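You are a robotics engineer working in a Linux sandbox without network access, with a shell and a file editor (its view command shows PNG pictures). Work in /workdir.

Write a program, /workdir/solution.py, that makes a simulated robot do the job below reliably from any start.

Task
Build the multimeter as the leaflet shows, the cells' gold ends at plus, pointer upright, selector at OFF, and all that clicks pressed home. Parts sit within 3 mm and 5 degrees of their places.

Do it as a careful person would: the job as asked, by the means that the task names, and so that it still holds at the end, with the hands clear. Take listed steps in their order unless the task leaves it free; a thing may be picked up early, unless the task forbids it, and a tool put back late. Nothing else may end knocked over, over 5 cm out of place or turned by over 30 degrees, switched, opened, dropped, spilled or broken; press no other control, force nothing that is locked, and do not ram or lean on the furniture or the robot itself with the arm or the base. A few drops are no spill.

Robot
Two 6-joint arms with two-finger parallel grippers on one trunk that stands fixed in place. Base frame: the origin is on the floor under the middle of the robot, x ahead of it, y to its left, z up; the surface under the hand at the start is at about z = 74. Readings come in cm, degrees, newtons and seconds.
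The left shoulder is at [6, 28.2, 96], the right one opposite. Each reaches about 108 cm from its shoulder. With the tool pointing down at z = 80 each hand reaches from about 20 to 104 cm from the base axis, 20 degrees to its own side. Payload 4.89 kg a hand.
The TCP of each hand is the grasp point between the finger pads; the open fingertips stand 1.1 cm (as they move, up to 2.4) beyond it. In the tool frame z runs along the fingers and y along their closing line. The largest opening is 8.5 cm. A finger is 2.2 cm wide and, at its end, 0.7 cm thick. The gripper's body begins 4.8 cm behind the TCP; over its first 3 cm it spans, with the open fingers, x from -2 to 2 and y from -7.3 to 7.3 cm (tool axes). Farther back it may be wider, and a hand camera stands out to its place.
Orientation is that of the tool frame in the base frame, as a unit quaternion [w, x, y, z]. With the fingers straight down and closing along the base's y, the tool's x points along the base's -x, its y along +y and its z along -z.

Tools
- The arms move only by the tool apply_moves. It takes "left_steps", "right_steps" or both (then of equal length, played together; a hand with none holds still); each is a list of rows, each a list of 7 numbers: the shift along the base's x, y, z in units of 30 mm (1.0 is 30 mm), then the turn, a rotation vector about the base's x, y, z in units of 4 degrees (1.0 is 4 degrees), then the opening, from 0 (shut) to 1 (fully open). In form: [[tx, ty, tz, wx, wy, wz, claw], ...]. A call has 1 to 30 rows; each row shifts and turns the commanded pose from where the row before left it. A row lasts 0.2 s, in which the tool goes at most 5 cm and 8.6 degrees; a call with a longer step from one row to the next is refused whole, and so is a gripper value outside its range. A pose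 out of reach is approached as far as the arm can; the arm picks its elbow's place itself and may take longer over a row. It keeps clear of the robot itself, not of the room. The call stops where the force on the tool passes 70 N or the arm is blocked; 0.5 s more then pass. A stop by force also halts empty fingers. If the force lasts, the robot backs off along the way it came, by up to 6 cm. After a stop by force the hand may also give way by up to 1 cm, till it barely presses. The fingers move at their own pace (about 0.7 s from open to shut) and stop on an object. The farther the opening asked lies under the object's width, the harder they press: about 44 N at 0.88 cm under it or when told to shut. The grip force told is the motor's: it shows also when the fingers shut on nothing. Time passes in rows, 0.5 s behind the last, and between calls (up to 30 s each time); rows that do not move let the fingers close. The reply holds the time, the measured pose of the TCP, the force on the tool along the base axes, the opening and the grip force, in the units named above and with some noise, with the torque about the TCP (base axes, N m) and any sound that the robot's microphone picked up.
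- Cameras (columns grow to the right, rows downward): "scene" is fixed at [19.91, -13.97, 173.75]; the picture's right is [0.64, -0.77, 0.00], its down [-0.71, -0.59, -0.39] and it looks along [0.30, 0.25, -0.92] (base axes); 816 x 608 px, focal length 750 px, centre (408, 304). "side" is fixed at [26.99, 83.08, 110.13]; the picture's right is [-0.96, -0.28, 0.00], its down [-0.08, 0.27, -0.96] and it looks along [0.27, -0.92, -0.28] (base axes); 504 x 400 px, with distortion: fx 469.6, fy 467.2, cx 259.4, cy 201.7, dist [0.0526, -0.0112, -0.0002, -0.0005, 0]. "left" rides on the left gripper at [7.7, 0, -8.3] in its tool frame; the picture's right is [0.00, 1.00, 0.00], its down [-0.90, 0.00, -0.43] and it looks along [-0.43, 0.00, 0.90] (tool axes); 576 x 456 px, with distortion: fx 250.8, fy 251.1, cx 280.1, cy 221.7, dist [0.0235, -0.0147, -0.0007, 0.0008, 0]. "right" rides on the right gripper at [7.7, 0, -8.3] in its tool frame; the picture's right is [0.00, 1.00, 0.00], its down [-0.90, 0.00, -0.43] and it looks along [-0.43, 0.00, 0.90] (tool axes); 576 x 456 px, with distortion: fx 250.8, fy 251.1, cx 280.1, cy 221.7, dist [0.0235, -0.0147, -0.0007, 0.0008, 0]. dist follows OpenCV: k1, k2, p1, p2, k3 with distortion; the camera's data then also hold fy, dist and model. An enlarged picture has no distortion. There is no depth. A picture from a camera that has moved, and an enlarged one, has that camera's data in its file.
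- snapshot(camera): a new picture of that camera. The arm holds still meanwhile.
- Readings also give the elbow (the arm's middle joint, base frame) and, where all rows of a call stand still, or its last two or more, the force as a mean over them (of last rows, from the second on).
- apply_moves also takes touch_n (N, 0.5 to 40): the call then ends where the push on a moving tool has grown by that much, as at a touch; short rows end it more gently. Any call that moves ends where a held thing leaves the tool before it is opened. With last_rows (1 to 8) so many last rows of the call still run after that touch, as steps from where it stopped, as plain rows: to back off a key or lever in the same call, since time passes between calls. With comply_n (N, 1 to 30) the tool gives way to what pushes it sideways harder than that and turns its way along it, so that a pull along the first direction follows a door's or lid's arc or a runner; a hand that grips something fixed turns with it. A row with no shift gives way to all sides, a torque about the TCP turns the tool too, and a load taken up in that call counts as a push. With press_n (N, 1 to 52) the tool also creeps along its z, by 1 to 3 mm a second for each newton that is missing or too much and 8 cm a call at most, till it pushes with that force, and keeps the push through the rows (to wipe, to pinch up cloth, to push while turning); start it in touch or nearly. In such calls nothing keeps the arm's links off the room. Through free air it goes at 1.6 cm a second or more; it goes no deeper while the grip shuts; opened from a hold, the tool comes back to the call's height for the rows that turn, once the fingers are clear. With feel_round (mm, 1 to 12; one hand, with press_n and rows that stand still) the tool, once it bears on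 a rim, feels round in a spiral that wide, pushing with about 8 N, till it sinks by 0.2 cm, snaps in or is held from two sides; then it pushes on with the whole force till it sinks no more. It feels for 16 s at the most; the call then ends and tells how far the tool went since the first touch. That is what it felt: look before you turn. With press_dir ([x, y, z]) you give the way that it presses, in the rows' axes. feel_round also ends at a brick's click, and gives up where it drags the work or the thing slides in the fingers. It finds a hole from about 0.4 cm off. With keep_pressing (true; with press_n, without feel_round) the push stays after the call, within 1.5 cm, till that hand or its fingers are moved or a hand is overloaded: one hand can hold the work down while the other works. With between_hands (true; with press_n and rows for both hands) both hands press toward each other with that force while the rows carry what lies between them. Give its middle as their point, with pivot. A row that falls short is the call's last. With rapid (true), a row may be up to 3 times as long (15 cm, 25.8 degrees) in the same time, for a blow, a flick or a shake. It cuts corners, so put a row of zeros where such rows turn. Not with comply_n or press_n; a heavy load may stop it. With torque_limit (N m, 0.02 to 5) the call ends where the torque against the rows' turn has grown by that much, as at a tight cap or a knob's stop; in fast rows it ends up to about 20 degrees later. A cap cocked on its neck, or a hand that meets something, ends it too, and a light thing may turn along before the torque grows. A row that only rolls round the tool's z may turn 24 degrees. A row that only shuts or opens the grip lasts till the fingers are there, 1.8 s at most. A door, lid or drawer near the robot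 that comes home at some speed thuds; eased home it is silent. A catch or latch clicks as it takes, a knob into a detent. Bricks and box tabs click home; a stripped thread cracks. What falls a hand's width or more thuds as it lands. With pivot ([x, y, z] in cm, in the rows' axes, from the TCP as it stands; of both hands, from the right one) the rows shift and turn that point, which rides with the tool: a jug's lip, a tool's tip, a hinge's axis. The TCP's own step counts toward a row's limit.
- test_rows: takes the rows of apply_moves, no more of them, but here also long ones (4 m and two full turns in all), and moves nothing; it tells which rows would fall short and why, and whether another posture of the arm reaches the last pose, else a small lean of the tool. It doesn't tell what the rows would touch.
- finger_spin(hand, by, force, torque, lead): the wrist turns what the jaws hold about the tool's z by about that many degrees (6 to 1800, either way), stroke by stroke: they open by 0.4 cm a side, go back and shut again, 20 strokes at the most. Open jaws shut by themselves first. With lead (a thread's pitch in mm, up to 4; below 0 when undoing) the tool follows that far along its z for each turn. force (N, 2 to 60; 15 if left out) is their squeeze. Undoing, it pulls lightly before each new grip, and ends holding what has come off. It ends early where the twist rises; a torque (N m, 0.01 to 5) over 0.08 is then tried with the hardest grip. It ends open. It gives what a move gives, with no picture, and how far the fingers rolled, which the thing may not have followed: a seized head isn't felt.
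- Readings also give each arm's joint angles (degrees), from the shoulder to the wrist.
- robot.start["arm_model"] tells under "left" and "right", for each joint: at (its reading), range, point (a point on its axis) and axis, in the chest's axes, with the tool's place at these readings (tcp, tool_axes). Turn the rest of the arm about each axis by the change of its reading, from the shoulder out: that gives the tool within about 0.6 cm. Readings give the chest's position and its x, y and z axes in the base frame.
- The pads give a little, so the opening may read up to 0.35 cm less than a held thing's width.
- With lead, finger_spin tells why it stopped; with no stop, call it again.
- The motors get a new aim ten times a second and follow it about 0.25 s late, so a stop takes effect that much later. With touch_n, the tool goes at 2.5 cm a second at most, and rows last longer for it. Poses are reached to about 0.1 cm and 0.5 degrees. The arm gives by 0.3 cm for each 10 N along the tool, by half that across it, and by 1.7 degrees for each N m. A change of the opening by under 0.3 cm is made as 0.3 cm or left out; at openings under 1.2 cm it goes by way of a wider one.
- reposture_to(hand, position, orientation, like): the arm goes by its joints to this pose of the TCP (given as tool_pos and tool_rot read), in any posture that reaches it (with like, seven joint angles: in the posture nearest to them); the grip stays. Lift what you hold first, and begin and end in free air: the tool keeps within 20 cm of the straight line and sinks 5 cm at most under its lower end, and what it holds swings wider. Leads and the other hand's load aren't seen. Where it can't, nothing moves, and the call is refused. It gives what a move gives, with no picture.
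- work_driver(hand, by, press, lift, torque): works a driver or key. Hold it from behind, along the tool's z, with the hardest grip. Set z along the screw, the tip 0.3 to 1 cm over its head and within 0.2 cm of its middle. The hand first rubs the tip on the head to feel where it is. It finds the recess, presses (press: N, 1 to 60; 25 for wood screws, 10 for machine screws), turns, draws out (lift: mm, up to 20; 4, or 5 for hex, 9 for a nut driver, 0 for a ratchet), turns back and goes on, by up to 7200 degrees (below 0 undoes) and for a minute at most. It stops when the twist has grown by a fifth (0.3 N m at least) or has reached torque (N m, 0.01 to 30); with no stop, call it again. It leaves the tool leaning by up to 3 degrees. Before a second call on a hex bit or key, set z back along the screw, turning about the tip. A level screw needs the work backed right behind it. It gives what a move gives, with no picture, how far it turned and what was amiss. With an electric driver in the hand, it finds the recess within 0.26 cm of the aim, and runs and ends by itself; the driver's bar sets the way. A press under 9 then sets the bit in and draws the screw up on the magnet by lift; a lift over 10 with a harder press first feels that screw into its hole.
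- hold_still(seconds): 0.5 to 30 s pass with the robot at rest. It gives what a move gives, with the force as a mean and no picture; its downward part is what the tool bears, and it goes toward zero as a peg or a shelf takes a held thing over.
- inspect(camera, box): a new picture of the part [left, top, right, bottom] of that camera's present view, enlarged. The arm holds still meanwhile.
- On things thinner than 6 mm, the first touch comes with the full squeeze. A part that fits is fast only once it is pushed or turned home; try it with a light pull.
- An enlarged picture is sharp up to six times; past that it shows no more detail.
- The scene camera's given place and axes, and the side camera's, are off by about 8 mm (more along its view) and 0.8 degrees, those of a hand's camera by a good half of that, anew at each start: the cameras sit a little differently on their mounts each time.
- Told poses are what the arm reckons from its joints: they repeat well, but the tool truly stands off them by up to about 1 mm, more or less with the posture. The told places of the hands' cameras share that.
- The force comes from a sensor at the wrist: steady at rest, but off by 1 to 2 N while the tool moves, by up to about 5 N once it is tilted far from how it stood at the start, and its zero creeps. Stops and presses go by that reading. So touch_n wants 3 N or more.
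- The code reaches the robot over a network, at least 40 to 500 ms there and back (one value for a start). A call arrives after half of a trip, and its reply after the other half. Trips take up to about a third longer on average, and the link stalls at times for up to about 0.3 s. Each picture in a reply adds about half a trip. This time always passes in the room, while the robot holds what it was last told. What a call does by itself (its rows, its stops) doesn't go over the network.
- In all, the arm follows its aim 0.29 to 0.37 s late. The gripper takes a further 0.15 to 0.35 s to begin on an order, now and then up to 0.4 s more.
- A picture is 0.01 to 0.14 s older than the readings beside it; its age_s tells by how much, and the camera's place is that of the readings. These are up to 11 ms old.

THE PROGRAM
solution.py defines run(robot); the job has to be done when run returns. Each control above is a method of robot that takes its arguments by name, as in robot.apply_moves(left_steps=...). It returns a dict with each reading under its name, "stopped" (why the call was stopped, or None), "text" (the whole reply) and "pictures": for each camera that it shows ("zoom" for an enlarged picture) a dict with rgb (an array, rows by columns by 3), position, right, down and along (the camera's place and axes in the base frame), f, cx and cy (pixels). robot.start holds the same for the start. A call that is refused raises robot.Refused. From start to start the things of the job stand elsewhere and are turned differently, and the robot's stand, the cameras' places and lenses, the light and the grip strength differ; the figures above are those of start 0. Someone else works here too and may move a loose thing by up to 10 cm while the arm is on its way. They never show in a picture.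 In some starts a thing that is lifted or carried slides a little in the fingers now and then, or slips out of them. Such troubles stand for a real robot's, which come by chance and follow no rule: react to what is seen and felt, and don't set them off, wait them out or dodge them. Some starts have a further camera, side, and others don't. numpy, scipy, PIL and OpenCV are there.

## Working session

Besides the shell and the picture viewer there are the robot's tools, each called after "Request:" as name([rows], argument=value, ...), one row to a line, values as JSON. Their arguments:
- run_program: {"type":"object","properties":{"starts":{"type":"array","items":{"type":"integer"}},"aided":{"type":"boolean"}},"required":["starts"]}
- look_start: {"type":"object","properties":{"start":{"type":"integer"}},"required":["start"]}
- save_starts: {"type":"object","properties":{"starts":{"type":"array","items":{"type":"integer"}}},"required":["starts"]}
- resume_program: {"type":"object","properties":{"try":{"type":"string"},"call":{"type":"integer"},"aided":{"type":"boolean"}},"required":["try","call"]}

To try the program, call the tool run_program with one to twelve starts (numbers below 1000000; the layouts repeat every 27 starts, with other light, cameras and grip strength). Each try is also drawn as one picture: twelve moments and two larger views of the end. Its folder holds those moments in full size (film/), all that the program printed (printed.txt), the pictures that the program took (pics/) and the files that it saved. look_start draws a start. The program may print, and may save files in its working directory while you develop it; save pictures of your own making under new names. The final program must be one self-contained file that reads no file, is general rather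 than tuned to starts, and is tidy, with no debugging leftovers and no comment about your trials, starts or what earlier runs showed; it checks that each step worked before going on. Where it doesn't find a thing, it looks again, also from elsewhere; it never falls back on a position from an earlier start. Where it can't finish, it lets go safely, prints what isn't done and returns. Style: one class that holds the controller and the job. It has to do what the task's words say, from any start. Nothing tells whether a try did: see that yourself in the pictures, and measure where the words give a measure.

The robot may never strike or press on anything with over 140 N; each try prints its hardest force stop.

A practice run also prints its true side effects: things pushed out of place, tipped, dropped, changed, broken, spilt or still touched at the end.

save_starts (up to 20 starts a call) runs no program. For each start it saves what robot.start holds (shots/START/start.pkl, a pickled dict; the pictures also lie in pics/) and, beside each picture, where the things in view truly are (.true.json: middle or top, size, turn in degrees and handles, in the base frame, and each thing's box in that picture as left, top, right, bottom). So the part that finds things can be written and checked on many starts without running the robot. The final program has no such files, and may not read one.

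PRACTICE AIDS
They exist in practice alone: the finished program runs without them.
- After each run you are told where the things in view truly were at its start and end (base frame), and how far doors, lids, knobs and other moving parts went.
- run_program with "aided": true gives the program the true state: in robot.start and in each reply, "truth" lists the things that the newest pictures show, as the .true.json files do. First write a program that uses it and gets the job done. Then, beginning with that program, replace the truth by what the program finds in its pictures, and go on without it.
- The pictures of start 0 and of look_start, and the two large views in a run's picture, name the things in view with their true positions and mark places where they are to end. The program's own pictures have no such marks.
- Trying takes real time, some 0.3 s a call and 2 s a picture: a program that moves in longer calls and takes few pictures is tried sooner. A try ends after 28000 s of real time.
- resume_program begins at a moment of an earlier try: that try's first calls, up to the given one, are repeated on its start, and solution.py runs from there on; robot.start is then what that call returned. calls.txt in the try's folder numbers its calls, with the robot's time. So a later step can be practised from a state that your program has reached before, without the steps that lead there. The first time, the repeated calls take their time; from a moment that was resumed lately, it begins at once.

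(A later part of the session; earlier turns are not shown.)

```bash
cd /workdir; ls; wc -l src/*; cat build.sh; cat src/a_geo.py
```

```text
__pycache__
ba.py
ba2.py
build.sh
camv.py
d1.py
d2.py
d3.py
d4.py
d5.py
d6.py
d7.py
d8.py
dev.py
dims.py
ex.py
lib.py
m1.py
m2.py
meas.py
mont.py
ortho.py
pf.py
pics
runs
shots
solution.py
src
st.py
start0
sv.py
t1.py
t10.py
t11.py
t12.py
t13.py
t14.py
t15.py
t2.py
t3.py
t4.py
t5.py
t6.py
t7.py
t8.py
t9.py
tab.py
v
  206 src/a_geo.py
  130 src/b_kit.py
  219 src/c_fit.py
  353 src/d_find.py
  228 src/e_plan.py
  647 src/f_job.py
 1783 total
#!/bin/bash
# build.sh final | build.sh dev [LAST kind] [state.pkl]
cd /workdir; cat src/[a-f]_*.py > solution.py
if [ "$1" != final ]; then cat dev.py >> solution.py; echo "LAST='$2'" >> solution.py
 if [ -n "$3" ]; then python3 -c "import sys;print('RESUME=%r'%open('$3','rb').read())" >> solution.py; else echo "RESUME=None" >> solution.py; fi
 [ -f extra.py ] && cat extra.py >> solution.py
fi
python3 -m py_compile solution.py
"""Builds the multimeter kit with two arms. Lengths are in cm, angles in degrees."""
import functools
import itertools
from types import SimpleNamespace as Record

import cv2
import numpy as np
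from scipy.spatial.transform import Rotation

X, Y, Z = np.eye(3)


# ---------------------------------------------------------------- rigid motions

def turn(axis, angle):
    return Rotation.from_rotvec(np.radians(angle) * np.asarray(axis, float)).as_matrix()


def frame(place=(0, 0, 0), axes=np.eye(3)):
    pose = np.eye(4)
    pose[:3, :3], pose[:3, 3] = axes, place
    return pose


def inverse(pose):
    return frame(-pose[:3, :3].T @ pose[:3, 3], pose[:3, :3].T)


def carry(pose, points):
    return np.asarray(points, float) @ pose[:3, :3].T + pose[:3, 3]


def shifted(pose, shift):
    return frame(pose[:3, 3] + shift, pose[:3, :3])


def turned(pose, spin, about):
    return frame(about + spin @ (pose[:3, 3] - about), Rotation.from_matrix(spin @ pose[:3, :3]).as_matrix())


def unit(vectors):
    return vectors / (np.linalg.norm(vectors, axis=-1, keepdims=True) + 1e-12)


def rotation_vector(axes):
    return np.degrees(Rotation.from_matrix(axes).as_rotvec())


def angle_between(a, b):
    return np.degrees(np.arccos(np.clip(np.sum(unit(a) * unit(b), -1), -1, 1)))


def swing(a, b):
    """The shortest turn that takes direction a to direction b."""
    axis = np.cross(a, b)
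    if np.linalg.norm(axis) < 1e-6:
        axis = np.cross(a, X if abs(a[0]) < 0.7 else Y)
    return turn(unit(axis), angle_between(a, b))


# ---------------------------------------------------------------- shapes

def box(tone, x, y, z, bevel=0.0, flat=False):
    """A block over three ranges; a number stands for a range about zero. Flat ones are print."""
    ranges = np.array([(-r / 2, r / 2) if np.isscalar(r) else sorted(r) for r in (x, y, z)], float)
    return Record(tone=tone, round=False, centre=ranges.mean(1), half=np.ptp(ranges, axis=1) / 2,
                  axes=np.eye(3), bevel=bevel * np.ones(3), flat=flat)


def rod(tone, diameter, span, at=(0, 0), bevel=0.0, flat=False, along=Z):
    """A cylinder that spans a range along z (placed at x, y) or along x (placed at y, z)."""
    axes = np.eye(3) if along[2] else np.array([Y, Z, X]).T
    half = np.array([diameter / 2, diameter / 2, abs(span[1] - span[0]) / 2])
    return Record(tone=tone, round=True, centre=axes @ [*at, np.mean(span)], half=half,
                  axes=axes, bevel=bevel * np.ones(3), flat=flat)


def walls(tone, length, width, thick, z, at=(0, 0), bevel=0.0):
    x, y = at
    return [wall for s in (-1, 1) for wall in (
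        box(tone, (x - length / 2, x + length / 2), (y + s * width / 2, y + s * (width / 2 - thick)), z, bevel),
        box(tone, (x + s * length / 2, x + s * (length / 2 - thick)), (y - width / 2, y + width / 2), z, bevel))]


def stack(solids):
    return Record(**{key: np.array([getattr(s, key) for s in solids]) for key in vars(solids[0])})


def placed(solids, pose):
    return Record(**{**vars(solids), 'centre': carry(pose, solids.centre), 'axes': pose[:3, :3] @ solids.axes})


def joined(groups):
    return Record(**{key: np.concatenate([getattr(g, key) for g in groups]) for key in vars(groups[0])})


def chosen(group, which):
    return Record(**{key: value[which] for key, value in vars(group).items()})


def gaps(solids, points):
    """Signed distances, solids by points."""
    axes = solids.axes.transpose(0, 2, 1)
    local = np.abs(axes.astype('f4') @ points.T.astype('f4') - (axes @ solids.centre[..., None]).astype('f4'))
    curved = solids.round
    local[curved, 0] = np.hypot(local[curved, 0], local[curved, 1])
    local[curved, 1] = -9
    over = local - solids.half[..., None].astype('f4')
    return np.sqrt(np.sum(np.maximum(over, 0) ** 2, 1)) + np.minimum(over.max(1), 0)


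def nearby(solids, point, reach):
    return chosen(solids, ~solids.flat & (gaps(solids, point[None])[:, 0] < reach))


def depths(solids, eye, rays):
    """How many ray lengths from the eye each solid begins (solids by rays), inf for a miss."""
    axes, half = solids.axes.transpose(0, 2, 1), solids.half[..., None].astype('f4')
    start = (axes @ (eye - solids.centre)[..., None]).astype('f4')
    way = axes.astype('f4') @ rays.T.astype('f4')
    way[np.abs(way) < 1e-7] = 1e-7
    middle, reach = -start / way, half / np.abs(way)
    curved = solids.round
    if curved.any():
        s, w = start[curved, :2], way[curved, :2]
        square = np.sum(w * w, 1)
        room = (half[curved, 0] ** 2 - (s[:, 0] * w[:, 1] - s[:, 1] * w[:, 0]) ** 2 / square) / square
        middle[curved, :2] = (-np.sum(s * w, 1) / square)[:, None]
        reach[curved, :2] = np.where(room > 0, np.sqrt(np.abs(room)), -1)[:, None]
    near, far = (middle - reach).max(1), (middle + reach).min(1)
    return np.where((near < far) & (near > 0), near, np.inf)


def spaced(half, step):
    count = max(1, int(round(2 * half / step)))
    return ((np.arange(count) + 0.5) / count * 2 - 1) * half


def edges_of(solid, step):
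    """Edge samples: point on the core under the bevel, tangent, the two faces' normals, bevel, and
    whether it is a cylinder's flank, whose outline depends on the eye."""
    rows, half = [], solid.half
    if solid.round:
        bevel = solid.bevel[0]
        for a in np.radians(spaced(180, min(20, np.degrees(step / half[0])))):
            out = np.array([np.cos(a), np.sin(a), 0])
            rows += [(out * (half[0] - bevel) + s * Z * (half[2] - bevel), np.cross(Z, out), out, s * Z, bevel, 0)
                     for s in (-1, 1)]
        if not solid.flat:
            rows += [(z * Z, s * Z, X, -X, half[0], 1) for z in spaced(half[2] - bevel, step) for s in (-1, 1)]
    else:
        for (t, a, b), sa, sb in itertools.product(((X, Y, Z), (Y, Z, X), (Z, X, Y)), (-1, 1), (-1, 1)):
            bevel, length = solid.bevel @ t, half @ t - max(solid.bevel @ a, solid.bevel @ b)
            corner = (sa * a + sb * b) * (half - bevel)
            if length > 0.04:
                rows += [(corner + u * t, t, sa * a, sb * b, bevel, 0) for u in spaced(length, step)]
    core, tangent, one, two, radius, flank = (np.array(column) for column in zip(*rows))
    axes = solid.axes.T
    return Record(core=core @ axes + solid.centre, tangent=tangent @ axes, one=one @ axes, two=two @ axes,
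                  radius=radius, flank=flank > 0, tone=np.full(len(rows), solid.tone))


def skin_of(solid, step):
    """Points all over a solid's surface."""
    lines = [np.linspace(-h, h, int(np.ceil(2 * h / step)) + 1) for h in solid.half]
    points = np.stack(np.meshgrid(*lines), -1).reshape(-1, 3)
    points = points[(np.abs(points) > solid.half - 1e-6).any(1)]
    if solid.round:
        points[:, :2] = unit(points[:, :2]) * np.abs(points[:, :2]).max(1, keepdims=True)
    return points @ solid.axes.T + solid.centre


def shape(solids, step=0.12):
    """A thing's model: its solids, the edges that show on it and points on its surface."""
    group, shown = stack(solids), []
    for number, solid in enumerate(solids):
        edge = edges_of(solid, step)
        if solid.flat:
            thin = solid.axes[:, np.argmin(solid.half)]
            outward = thin * np.sign(thin @ solid.centre)
            edge = chosen(edge, np.maximum(edge.one @ outward, edge.two @ outward) > 0.9)
            edge.one = edge.two = np.tile(outward, (len(edge.core), 1))
        elif len(solids) > 1:
            others = chosen(group, (np.arange(len(solids)) != number) & ~group.flat)
            sharp = edge.core + edge.radius[:, None] * (edge.one + edge.two)
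            alike = (others.tone == solid.tone)[:, None]
            above, beside, under = (gaps(others, sharp + 0.02 * way) < 0 for way in
                                    (edge.one + edge.two, edge.one - edge.two, edge.two - edge.one))
            edge = chosen(edge, edge.flank | ~(above | (beside | under) & alike).any(0))
        shown.append(edge)
    return completed(group, joined(shown), np.concatenate([skin_of(s, 2 * step) for s in solids if not s.flat]))


def completed(solids, edges, skin):
    middle, bulk = (skin.min(0) + skin.max(0)) / 2, np.argmax(solids.half.prod(1) * ~solids.flat)
    return Record(solids=solids, edges=edges, skin=skin, middle=middle, bulk=chosen(solids, bulk),
                  radius=float(np.linalg.norm(skin - middle, axis=1).max()))


def merged(pieces):
    """One model made of several, each at its pose."""
    edges = [Record(**{**vars(model.edges), 'core': carry(pose, model.edges.core),
                       **{key: getattr(model.edges, key) @ pose[:3, :3].T for key in ('tangent', 'one', 'two')}})
             for model, pose in pieces]
    return completed(joined([placed(model.solids, pose) for model, pose in pieces]), joined(edges),
                     np.concatenate([carry(pose, model.skin) for model, pose in pieces]))
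```

```bash
cd /workdir; cat src/b_kit.py src/c_fit.py
```

```text
# ---------------------------------------------------------------- the kit and the bench

MAT, TABLE, WOOD, RED, BLUE, GOLD, ORANGE, GREEN, WHITE, STEEL, GREY, SLATE, DARK, BLACK = range(14)
PAIR = (-1, 1)


def around(middle, width):
    return middle - width / 2, middle + width / 2


def disc(tone, diameter, z, at=(0, 0)):
    return rod(tone, diameter, around(z, 0.01), at, flat=True)


def cradle(tone, x, y, gap, width, bed, top):
    """A U-shaped holder for something that lies along x."""
    return [box(tone, around(x, 0.42), around(y, gap), (0.1, bed), 0.03)] + [
        box(tone, around(x, 0.6), (y + s * gap / 2, y + s * width / 2), (0.1, top), 0.04) for s in PAIR]


def case_solids():
    solids = [box(DARK, 12.3, 17.0, (0.01, 0.4))] + walls(DARK, 12.4, 17.1, 0.2, (0.01, 1.0))
    solids += walls(DARK, 5.4, 2.3, 0.24, (0.1, 1.0), (0, -4.52)) + walls(DARK, 4.16, 2.56, 0.24, (0.1, 0.9), (0, 4.6))
    solids += [box(STEEL, around(x, 0.2), around(-6.85, 0.9), (0.1, 1.9)) for x in (-5.39, 0, 5.39)]
    for s in PAIR:
        solids += [box(DARK, 12.1, around(2.755 * s, 0.22), (0.1, 0.9))]
        for at, shoulder, top in (((4.7 * s, 0), 1.18, 1.9), ((4.4 * s, 6.6), 2.18, 2.9)):
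            solids += [rod(DARK, 0.8, (0.1, shoulder), at, 0.02), rod(DARK, 0.41, (0.1, top), at, 0.14)]
        for x in (0.8, 4.6):
            solids += cradle(DARK, s * x, -6.85, 1.52, 2.12, 0.64, 1.57)
    return solids


def board_solids():
    solids = [box(GREEN, 10.4, 4.2, (0, 0.31), 0.02), rod(STEEL, 0.6, (0.1, 3.3), (-0.3, 0), 0.15),
              rod(WHITE, 1.93, (0.1, 0.71), (-3.1, -1.0)), disc(GREEN, 1.48, 0.71, (-3.1, -1.0))]
    solids += walls(WHITE, 1.93, 1.93, 0.22, (0.1, 0.71), (2.7, 0))
    solids += [disc(GOLD, 0.26, 0.31, (1.55 * np.sin(a) - 0.3, 1.55 * np.cos(a))) for a in np.radians(range(0, 360, 20))]
    return solids + [part for x in (-4.65, -2.25) for part in cradle(STEEL, x, 1.2, 0.7, 1.32, 0.7, 1.05)]


def bench_solids():
    """The mat with its wooden holders, and the tray, peg board and spools beside it."""
    solids = [box(MAT, 66, (-19.5, 13.5), (-0.9, 0), 0.15), box(WOOD, around(-25.5, 6.5), (-7.4, 5.3), (-0.1, 0.33)),
              box(WOOD, (-28.1, -12.95), around(-14, 3.14), (-0.1, 0.35)),
              box(WOOD, (10.3, 27.55), around(-15.5, 2.74), (-0.1, 0.35)),
              box(WOOD, (35.7, 56), (-9.7, -1.9), (-0.9, -0.45))]
    solids += walls(WOOD, 20.3, 22, 0.45, (-0.9, 2.65), (45.85, 9.1))
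    for s in PAIR:
        solids += [box(WOOD, around(2.5 * s - 25.5, 0.8), (-7.2, 5.2), (-0.8, 1.28), 0.08),
                   rod(WOOD, 1.8, (0.1, 1.2), (23.5 + 2.5 * s, -15.5)), rod(WOOD, 1.6, (-0.8, 3.3), (42.9 + 3.9 * s, -6.3)),
                   rod(ORANGE, 5.1, (-0.9, -0.65), (41.9 + 3.9 * s, -16.1)), rod(STEEL, 4.3, (-0.8, 3.6), (41.9 + 3.9 * s, -16.1)),
                   rod(ORANGE, 5.1, (3.5, 3.8), (41.9 + 3.9 * s, -16.1))]
        solids += cradle(WOOD, 15.05 + 1.2 * s, -15.5, 0.72, 1.26, 0.8, 1.15)
        for x in (-25, -16):
            solids += cradle(WOOD, x + 1.6 * s, -14, 1.52, 2.08, 0.89, 1.64)
    return solids


def jack_solids(tone):
    return [rod(tone, 1.4, (0.7, 1.9), bevel=0.08), rod(GOLD, 0.77, (0, 1.0), bevel=0.12), disc(BLACK, 0.42, 1.9)]


def room_solids(bench, leaflet):
    """All that stands fixed: the bench, the table under it, the leaning leaflet and the robot's trunk."""
    ground = stack([box(MAT, 66, (-19.5, 13.5), (-6, -0.01)), box(TABLE, 160, (-24, 50), (-6, -0.9))])
    return joined([placed(SHAPES['bench'].solids, bench), placed(ground, bench),
                   placed(stack([box(WHITE, 80, (0, 12), (0, 31))]), leaflet @ frame(axes=turn(X, -30))),
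                   stack([box(DARK, (-20, 14), 66, (0, 106))])])


CELL = shape([rod(BLUE, 1.45, (-2.5, 1.0), bevel=0.03), rod(GOLD, 1.45, (1.0, 2.38), bevel=0.03),
              rod(STEEL, 0.56, (2.0, 2.5), bevel=0.03)])
SHAPES = dict(
    case=shape(case_solids(), 0.25),
    first_cell=CELL, second_cell=CELL,
    movement=shape([box(GREY, 3.6, 1.98, (0, 1.6), 0.08), rod(GOLD, 0.4, (1.0, 2.68), (0, -0.4), 0.1)]
                   + [box(ORANGE, 1.78, around(0.99 * s, 0.01), (0.42, 1.2), flat=True) for s in PAIR]),
    battery=shape([box(RED, 4.8, 1.7, (0, 2.6), 0.1)], 0.15),
    board=shape(board_solids(), 0.15),
    trimmer=shape([box(BLUE, 1.4, 1.4, (0, 1.3), 0.06), rod(STEEL, 0.6, (1.0, 2.98), bevel=0.14)], 0.1),
    buzzer=shape([rod(BLACK, 1.4, (0, 1.4), bevel=0.08), disc(STEEL, 0.25, 1.4)], 0.1),
    fuse=shape([rod(WHITE, 0.56, (-1.5, 1.5))] + [rod(STEEL, 0.6, (s, 1.58 * s), bevel=0.03) for s in PAIR], 0.1),
    rotor=shape([rod(WHITE, 2.46, (0, 1.2))] + [disc(BLACK, 0.65, z) for z in (-0.001, 1.2)]),
    scale=shape([box(WHITE, 10.4, 4.4, (0, 0.25), 0.02), disc(BLACK, 0.64, 0.25, (0, -1.4))]
                + [disc(BLACK, 0.5, 0.25, (4.4 * s, 1.0)) for s in PAIR], 0.15),
    pointer=shape([rod(RED, 1.3, (0, 0.9), bevel=0.03), box(RED, 0.15, (0, 3.3), (0.16, 0.29))], 0.1),
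    panel=shape([box(BLACK, 11.7, 5.2, (0, 3.2), 0.03), disc(RED, 1.92, 3.2, (4.6, 1.3)), disc(BLACK, 1.92, 3.2, (4.6, -1.3))]
                + [disc(BLACK, 0.72, 3.2, (x, 0)) for x in (-0.3, 2.7)], 0.2),
    window=shape(walls(GREY, 11.7, 5.2, 0.24, (0, 4.38), bevel=0.02) + [box(GREY, 11.3, 4.8, (4.1, 4.3))], 0.25),
    cover=shape([box(DARK, 11.7, 5.2, (0, 3.2), 0.03), box(DARK, 4.7, 1.2, (1.0, 4.3), 0.08)], 0.2),
    red_jack=shape(jack_solids(RED), 0.1),
    black_jack=shape(jack_solids(BLACK), 0.1),
    wheel=shape([rod(GOLD, 1.7, (0, 1.4), bevel=0.1), disc(BLACK, 0.65, -0.001)], 0.1),
    selector=shape([rod(SLATE, 3.4, (0, 1.1), bevel=0.08), box(SLATE, 0.9, 3.15, (0.5, 2.12), 0.08),
                    box(WHITE, 0.21, (0.3, 1.5), around(2.12, 0.01), flat=True)]),
    bench=shape(bench_solids(), 0.5))


# ---------------------------------------------------------------- the gripper

FULL_WIDTH = 8.53
CAMERA = np.array([7.7, 0, -8.3])


def tip_reach(width):
    """How far the fingertips stand beyond the TCP at this opening."""
    return np.sqrt(5.749 ** 2 - (width / 2 - 0.57) ** 2) - 3.35


def pad_solids(width):
    tip = tip_reach(width)
    return [box(tone, 2.2, (s * (width / 2 + a), s * (width / 2 + b)), (tip - 3.75, tip), (0, 0.5, 0))
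            for s in PAIR for tone, a, b in ((BLACK, 0, 0.155), (GREY, 0.155, 0.655))]


def gripper_solids(width):
    tip, inner = tip_reach(width), width / 2
    solids = pad_solids(width)
    for s in PAIR:
        solids += [box(BLACK, 1.6, (s * (inner + 0.6), s * (inner + 1.3)), (tip - 4.5, tip - 0.6)),
                   box(BLACK, 2.8, (s * (inner + 0.4), s * (inner + 2.6)), (tip - 6.0, tip - 3.4))]
    return solids + [box(BLACK, 4, 2 * (4.9 + 0.28 * width), (-8.5, -4.6)), rod(BLACK, 8.4, (-24, -6.5)),
                     box(BLACK, (-5.6, 0), 4, (-12.5, -8.3))]


def camera_solid():
    return box(BLACK, (5.6, 10.6), 4.4, (-13, -7.4))


# ---------------------------------------------------------------- fitting models to pictures

FINE = (0.14, 0.1, 0.07, 0.05, 0.04)


def pixels(view, points):
    local = (points - view.pose[:3, 3]) @ view.pose[:3, :3]
    return local[..., :2] / np.maximum(local[..., 2:], 1e-3) * view.focal + view.centre


def rays_through(view, spots):
    local = (np.asarray(spots, float) - view.centre) / view.focal
    return np.concatenate([local, np.ones_like(local[..., :1])], -1) @ view.pose[:3, :3].T


def within(view, spots, margin=2):
    return ((spots > margin) & (spots < np.array(view.image.shape[1::-1]) - 1 - margin)).all(-1)


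def sample(image, spots):
    flat = spots.reshape(len(spots), -1, 2).astype('f4')
    values = cv2.remap(image, flat, None, cv2.INTER_LINEAR, borderMode=cv2.BORDER_REPLICATE)
    return values.reshape(spots.shape[:-1] + image.shape[2:])


def outline(model, pose, view, screens):
    """The model's edges as this view sees them: points, the directions across and along them, and
    their tones. Screens are other solids that may hide them."""
    edge, eye = model.edges, carry(inverse(pose), view.pose[:3, 3])
    sight = unit(eye - edge.core)
    first, second = np.sum(edge.one * sight, 1), np.sum(edge.two * sight, 1)
    across = unit(np.cross(edge.tangent, sight))
    across[(np.sum(across * (edge.one + edge.two), 1) < 0) & ~edge.flank] *= -1
    rim = (first * second < 0) | edge.flank
    points = edge.core + edge.radius[:, None] * np.where(rim[:, None], across, unit(edge.one + edge.two))
    keep = ((np.maximum(first, second) > 0.05) | edge.flank) & (np.abs(np.sum(edge.tangent * sight, 1)) < 0.97)
    seen = Record(points=carry(pose, points), across=across @ pose[:3, :3].T, along=edge.tangent @ pose[:3, :3].T,
                  rim=rim, print=np.sum(edge.one * edge.two, 1) > 0.9, tone=edge.tone)
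    seen = chosen(seen, keep & within(view, pixels(view, seen.points), 4))
    eye = view.pose[:3, 3]
    own = placed(chosen(model.solids, ~model.solids.flat), pose)
    rays = seen.points + 0.04 * seen.across * seen.rim[:, None] - eye
    clear = depths(own, eye, rays).min(0) > 1 - 0.12 / np.linalg.norm(rays, axis=1)
    if screens is not None and len(screens.half):
        for side in (-0.06, 0.06):
            rays = seen.points + side * seen.across - eye
            clear &= depths(screens, eye, rays).min(0) > 1 - 0.25 / np.linalg.norm(rays, axis=1)
    return chosen(seen, clear)


def edge_offsets(view, seen, window):
    """How far across each model edge the picture's edge lies, and how distinct that is (0 to 1)."""
    pixel = np.median((seen.points - view.pose[:3, 3]) @ view.pose[:3, 2]) / view.focal
    window = max(window, 2.5 * pixel)
    step = max(0.8 * pixel, window / 14)
    offsets = np.arange(-np.ceil(window / step) - 2, np.ceil(window / step) + 3) * step
    points = (seen.points[:, None, None] + offsets[:, None, None] * seen.across[:, None, None]
              + np.array([-2, 0, 2])[:, None] * pixel * seen.along[:, None, None])
    colours = sample(view.image, pixels(view, points)).mean(2)
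    contrast = np.linalg.norm(colours[:, 2:] - colours[:, :-2], axis=2)
    left, middle, right = contrast[:, :-2], contrast[:, 1:-1], contrast[:, 2:]
    offsets = offsets[2:-2]
    strength = middle / (colours[:, 2:-2].mean(2) + 25)
    merit = np.sqrt(strength) * np.exp(-(offsets / window) ** 2) * ((middle >= left) & (middle > right))
    best = np.arange(len(merit)), merit.argmax(1)
    between = 0.5 * (right - left)[best] / np.maximum((2 * middle - left - right)[best], 1e-6)
    distinct = np.clip((strength[best] - 0.035) / 0.15, 0, 1) * (merit[best] > 0)
    return offsets[best[1]] + np.clip(between, -0.5, 0.5) * step, distinct, pixel


def nudged(pose, change, about):
    """The pose after a small shift and a small turn (radians) about a point, in the base's axes."""
    return shifted(turned(pose, Rotation.from_rotvec(change[3:]).as_matrix(), about), change[:3])


def robust_solve(rows, offsets, weights, scale, stiffness, pull):
    """Least squares that plays down outliers, with springs that pull the unknowns toward given values."""
    change = np.zeros(rows.shape[1])
    for spread in (3 * scale, 2 * scale, scale, scale):
        trust = weights / (1 + ((offsets - rows @ change) / spread) ** 2) ** 2 / (3 * scale) ** 2
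        change = np.linalg.solve(rows.T @ (rows * trust[:, None]) + stiffness,
                                 rows.T @ (offsets * trust) + stiffness @ pull)
    return change


def slides(view, seen, reach, count):
    """The shifts across the line of sight that lay these edges best on the picture's edges."""
    if len(seen.points) < 3:
        return []
    spots = pixels(view, seen.points)
    normals = unit(pixels(view, seen.points + 0.01 * seen.across) - spots)
    depth = np.median((seen.points - view.pose[:3, 3]) @ view.pose[:3, 2])
    radius = reach * view.focal / depth
    step = max(1.5, radius / 20)
    image = np.log(cv2.GaussianBlur(view.image, (0, 0), 0.6 * step) + 25)
    line = np.arange(-radius, radius + step, step)
    shifts = np.stack(np.meshgrid(line, line), -1).reshape(-1, 1, 2)
    few = slice(None, None, 1 + len(spots) // 250)
    ahead, behind = (sample(image, spots[few] + s * step * normals[few] + shifts) for s in PAIR)
    merit = np.minimum(np.linalg.norm(ahead - behind, axis=2), 0.5).mean(1)
    merit *= 1 - 0.1 * np.sum(shifts[:, 0] ** 2, 1) / radius ** 2
    merit = merit.reshape(len(line), -1).astype('f4')
    peaks = np.flatnonzero(merit >= cv2.dilate(merit, np.ones((3, 3), 'u1')))
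    best = peaks[np.argsort(-merit.flat[peaks])[:count]]
    return list(shifts[best, 0] @ view.pose[:3, :2].T * depth / view.focal)


def body(model, pose, give=(5, 60), axes=np.eye(3)):
    """A model to be fitted. Give tells how far it may be off, in cm and degrees along the given axes."""
    shift, spin = (np.ones(3) * amount for amount in give)
    stiffness = np.zeros((6, 6))
    stiffness[:3, :3] = axes / shift ** 2 @ axes.T
    stiffness[3:, 3:] = axes / np.radians(spin) ** 2 @ axes.T
    return Record(model=model, pose=pose, expected=pose, stiffness=stiffness, match=0.0, count=0)


def rig(views, give=(0.001, 0.001)):
    """Views whose cameras are off by the same unknown amount. Each may carry fixed bodies as marks."""
    return Record(views=[Record(**vars(view)) for view in views], offset=np.eye(4),
                  stiffness=np.diag(np.repeat([give[0], np.radians(give[1])], 3) ** -2.0))


def adjust(bodies, rigs, windows, screens=None):
    """Fits bodies and cameras together to the edges in the pictures, in ever narrower windows.
    Each body's match is then the share of its edges that the pictures show where they should be."""
    size = 6 * (len(bodies) + len(rigs))
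    for window in windows:
        rows, offsets, weights, hits = [np.zeros((0, size))], [[]], [[]], [[[]] for _ in bodies]
        middles = [carry(b.pose, b.model.middle) for b in bodies]
        solids = [placed(chosen(b.model.solids, ~b.model.solids.flat), b.pose) for b in bodies]
        for r, cameras in enumerate(rigs, len(bodies)):
            for view in cameras.views:
                for k, thing in enumerate(bodies + getattr(view, 'marks', [])):
                    others = [s for j, s in enumerate(solids) if j != k] + [view.hand] + [screens] * (screens is not None)
                    seen = outline(thing.model, thing.pose, view, joined(others) if k < len(bodies) else None)
                    if len(seen.points) < 3:
                        continue
                    offset, distinct, pixel = edge_offsets(view, seen, window)
                    row = np.zeros((len(offset), size))
                    lever = np.cross(seen.points - view.pose[:3, 3], seen.across)
                    row[:, 6 * r:6 * r + 6] = -np.hstack([seen.across @ view.pose[:3, :3], lever @ view.pose[:3, :3]])
                    if k < len(bodies):
                        row[:, 6 * k:6 * k + 6] = np.hstack([seen.across, np.cross(seen.points - middles[k], seen.across)])
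                        hits[k].append(((np.abs(offset) < 0.025 + 0.6 * pixel) & (distinct > 0.1))[seen.rim | seen.print])
                    rows.append(row)
                    offsets.append(offset)
                    weights.append(distinct * np.where(seen.rim | seen.print, 1, 0.3) / (1 + (pixel / 0.03) ** 2))
        stiffness, pull = np.zeros((size, size)), []
        for k, item in enumerate(bodies + rigs):
            stiffness[6 * k:6 * k + 6, 6 * k:6 * k + 6] = item.stiffness
        for thing, middle in zip(bodies, middles):
            pull += [carry(thing.expected, thing.model.middle) - middle,
                     np.radians(rotation_vector(thing.expected[:3, :3] @ thing.pose[:3, :3].T))]
        for cameras in rigs:
            pull += [-cameras.offset[:3, 3], -np.radians(rotation_vector(cameras.offset[:3, :3]))]
        change = robust_solve(np.vstack(rows), np.concatenate(offsets), np.concatenate(weights), max(window / 3, 0.012),
                              stiffness, np.concatenate(pull)).reshape(-1, 6)
        for thing, middle, step, hit in zip(bodies, middles, change, hits):
            thing.pose, hit = nudged(thing.pose, step, middle), np.concatenate(hit)
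            thing.match, thing.count = hit.sum() / (len(hit) + 3), len(hit)
        for cameras, step in zip(rigs, change[len(bodies):]):
            step = nudged(np.eye(4), step, np.zeros(3))
            cameras.offset = cameras.offset @ step
            for view in cameras.views:
                view.pose = view.pose @ step


def lock_on(thing, view, screens, reach):
    """The best of several fits of a body to one view, begun where it is and at the likeliest shifts."""
    seen, fits = outline(thing.model, thing.pose, view, joined([screens, view.hand])), []
    for shift in [0 * Z] + slides(view, seen, reach, 3):
        fits.append(Record(**{**vars(thing), 'pose': shifted(thing.pose, shift)}))
        adjust(fits[-1:], [rig([view])], FINE, screens)
    return max(fits, key=lambda fit: fit.match)


def fit_together(base, thing, views):
    """Fits a base and a thing on or over it to two cameras' views, the second of which may be a little off."""
    def attempt(base, thing, views, windows):
        bodies = [Record(**vars(base)), Record(**vars(thing))]
        adjust(bodies, [rig(views[:1]), rig(views[1:], (0.1, 0.3))], windows)
        return bodies

    plain = attempt(base, thing, views, (0.2,) + FINE)
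    cover = placed(chosen(thing.model.solids, ~thing.model.solids.flat), thing.pose)
    first, second = (lock_on(base, view, cover, 0.6) for view in views)
    change = first.pose @ inverse(second.pose)
    views = [views[0], Record(**{**vars(views[1]), 'pose': change @ views[1].pose})]
    under = placed(chosen(base.model.solids, ~base.model.solids.flat), first.pose)
    tries = [attempt(first, lock_on(thing, view, under, 0.8), views, FINE) for view in views]
    return max([plain] + tries, key=lambda bodies: sum(one.match for one in bodies) + 0.03 * (bodies is plain))


def agreement(model, pose, views):
    """The mean distinctness of the picture's edges right where the model has its edges."""
    marks = []
    for view in views:
        seen = outline(model, pose, view, None)
        offset, distinct, pixel = edge_offsets(view, seen, 0.04)
        marks.append(distinct * np.exp(-(offset / (0.01 + 0.5 * pixel)) ** 2))
    return np.concatenate(marks).mean()


def mount_from_pads(views):
    """How a hand's camera sits off its told place, from pictures of its own finger pads."""
    best = None
    for depth in np.linspace(-1.2, 1.2, 9):
        pads, first = views[0].marks[0], Record(**{**vars(views[0]), 'pose': views[0].pose @ frame(depth * Z)})
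        start = frame(depth * Z - slides(first, outline(pads.model, pads.pose, first, None), 1.2, 1)[0] @ first.pose[:3, :3])
        cameras = rig(views, (0.5, 0.7))
        for view in cameras.views:
            view.pose = view.pose @ start
        adjust([], [cameras], (0.15, 0.1, 0.07, 0.05, 0.04, 0.03))
        merit = np.mean([agreement(view.marks[0].model, view.marks[0].pose, [view]) for view in cameras.views])
        if best is None or merit > best[0]:
            best = merit, start @ cameras.offset
    return best[1]
```

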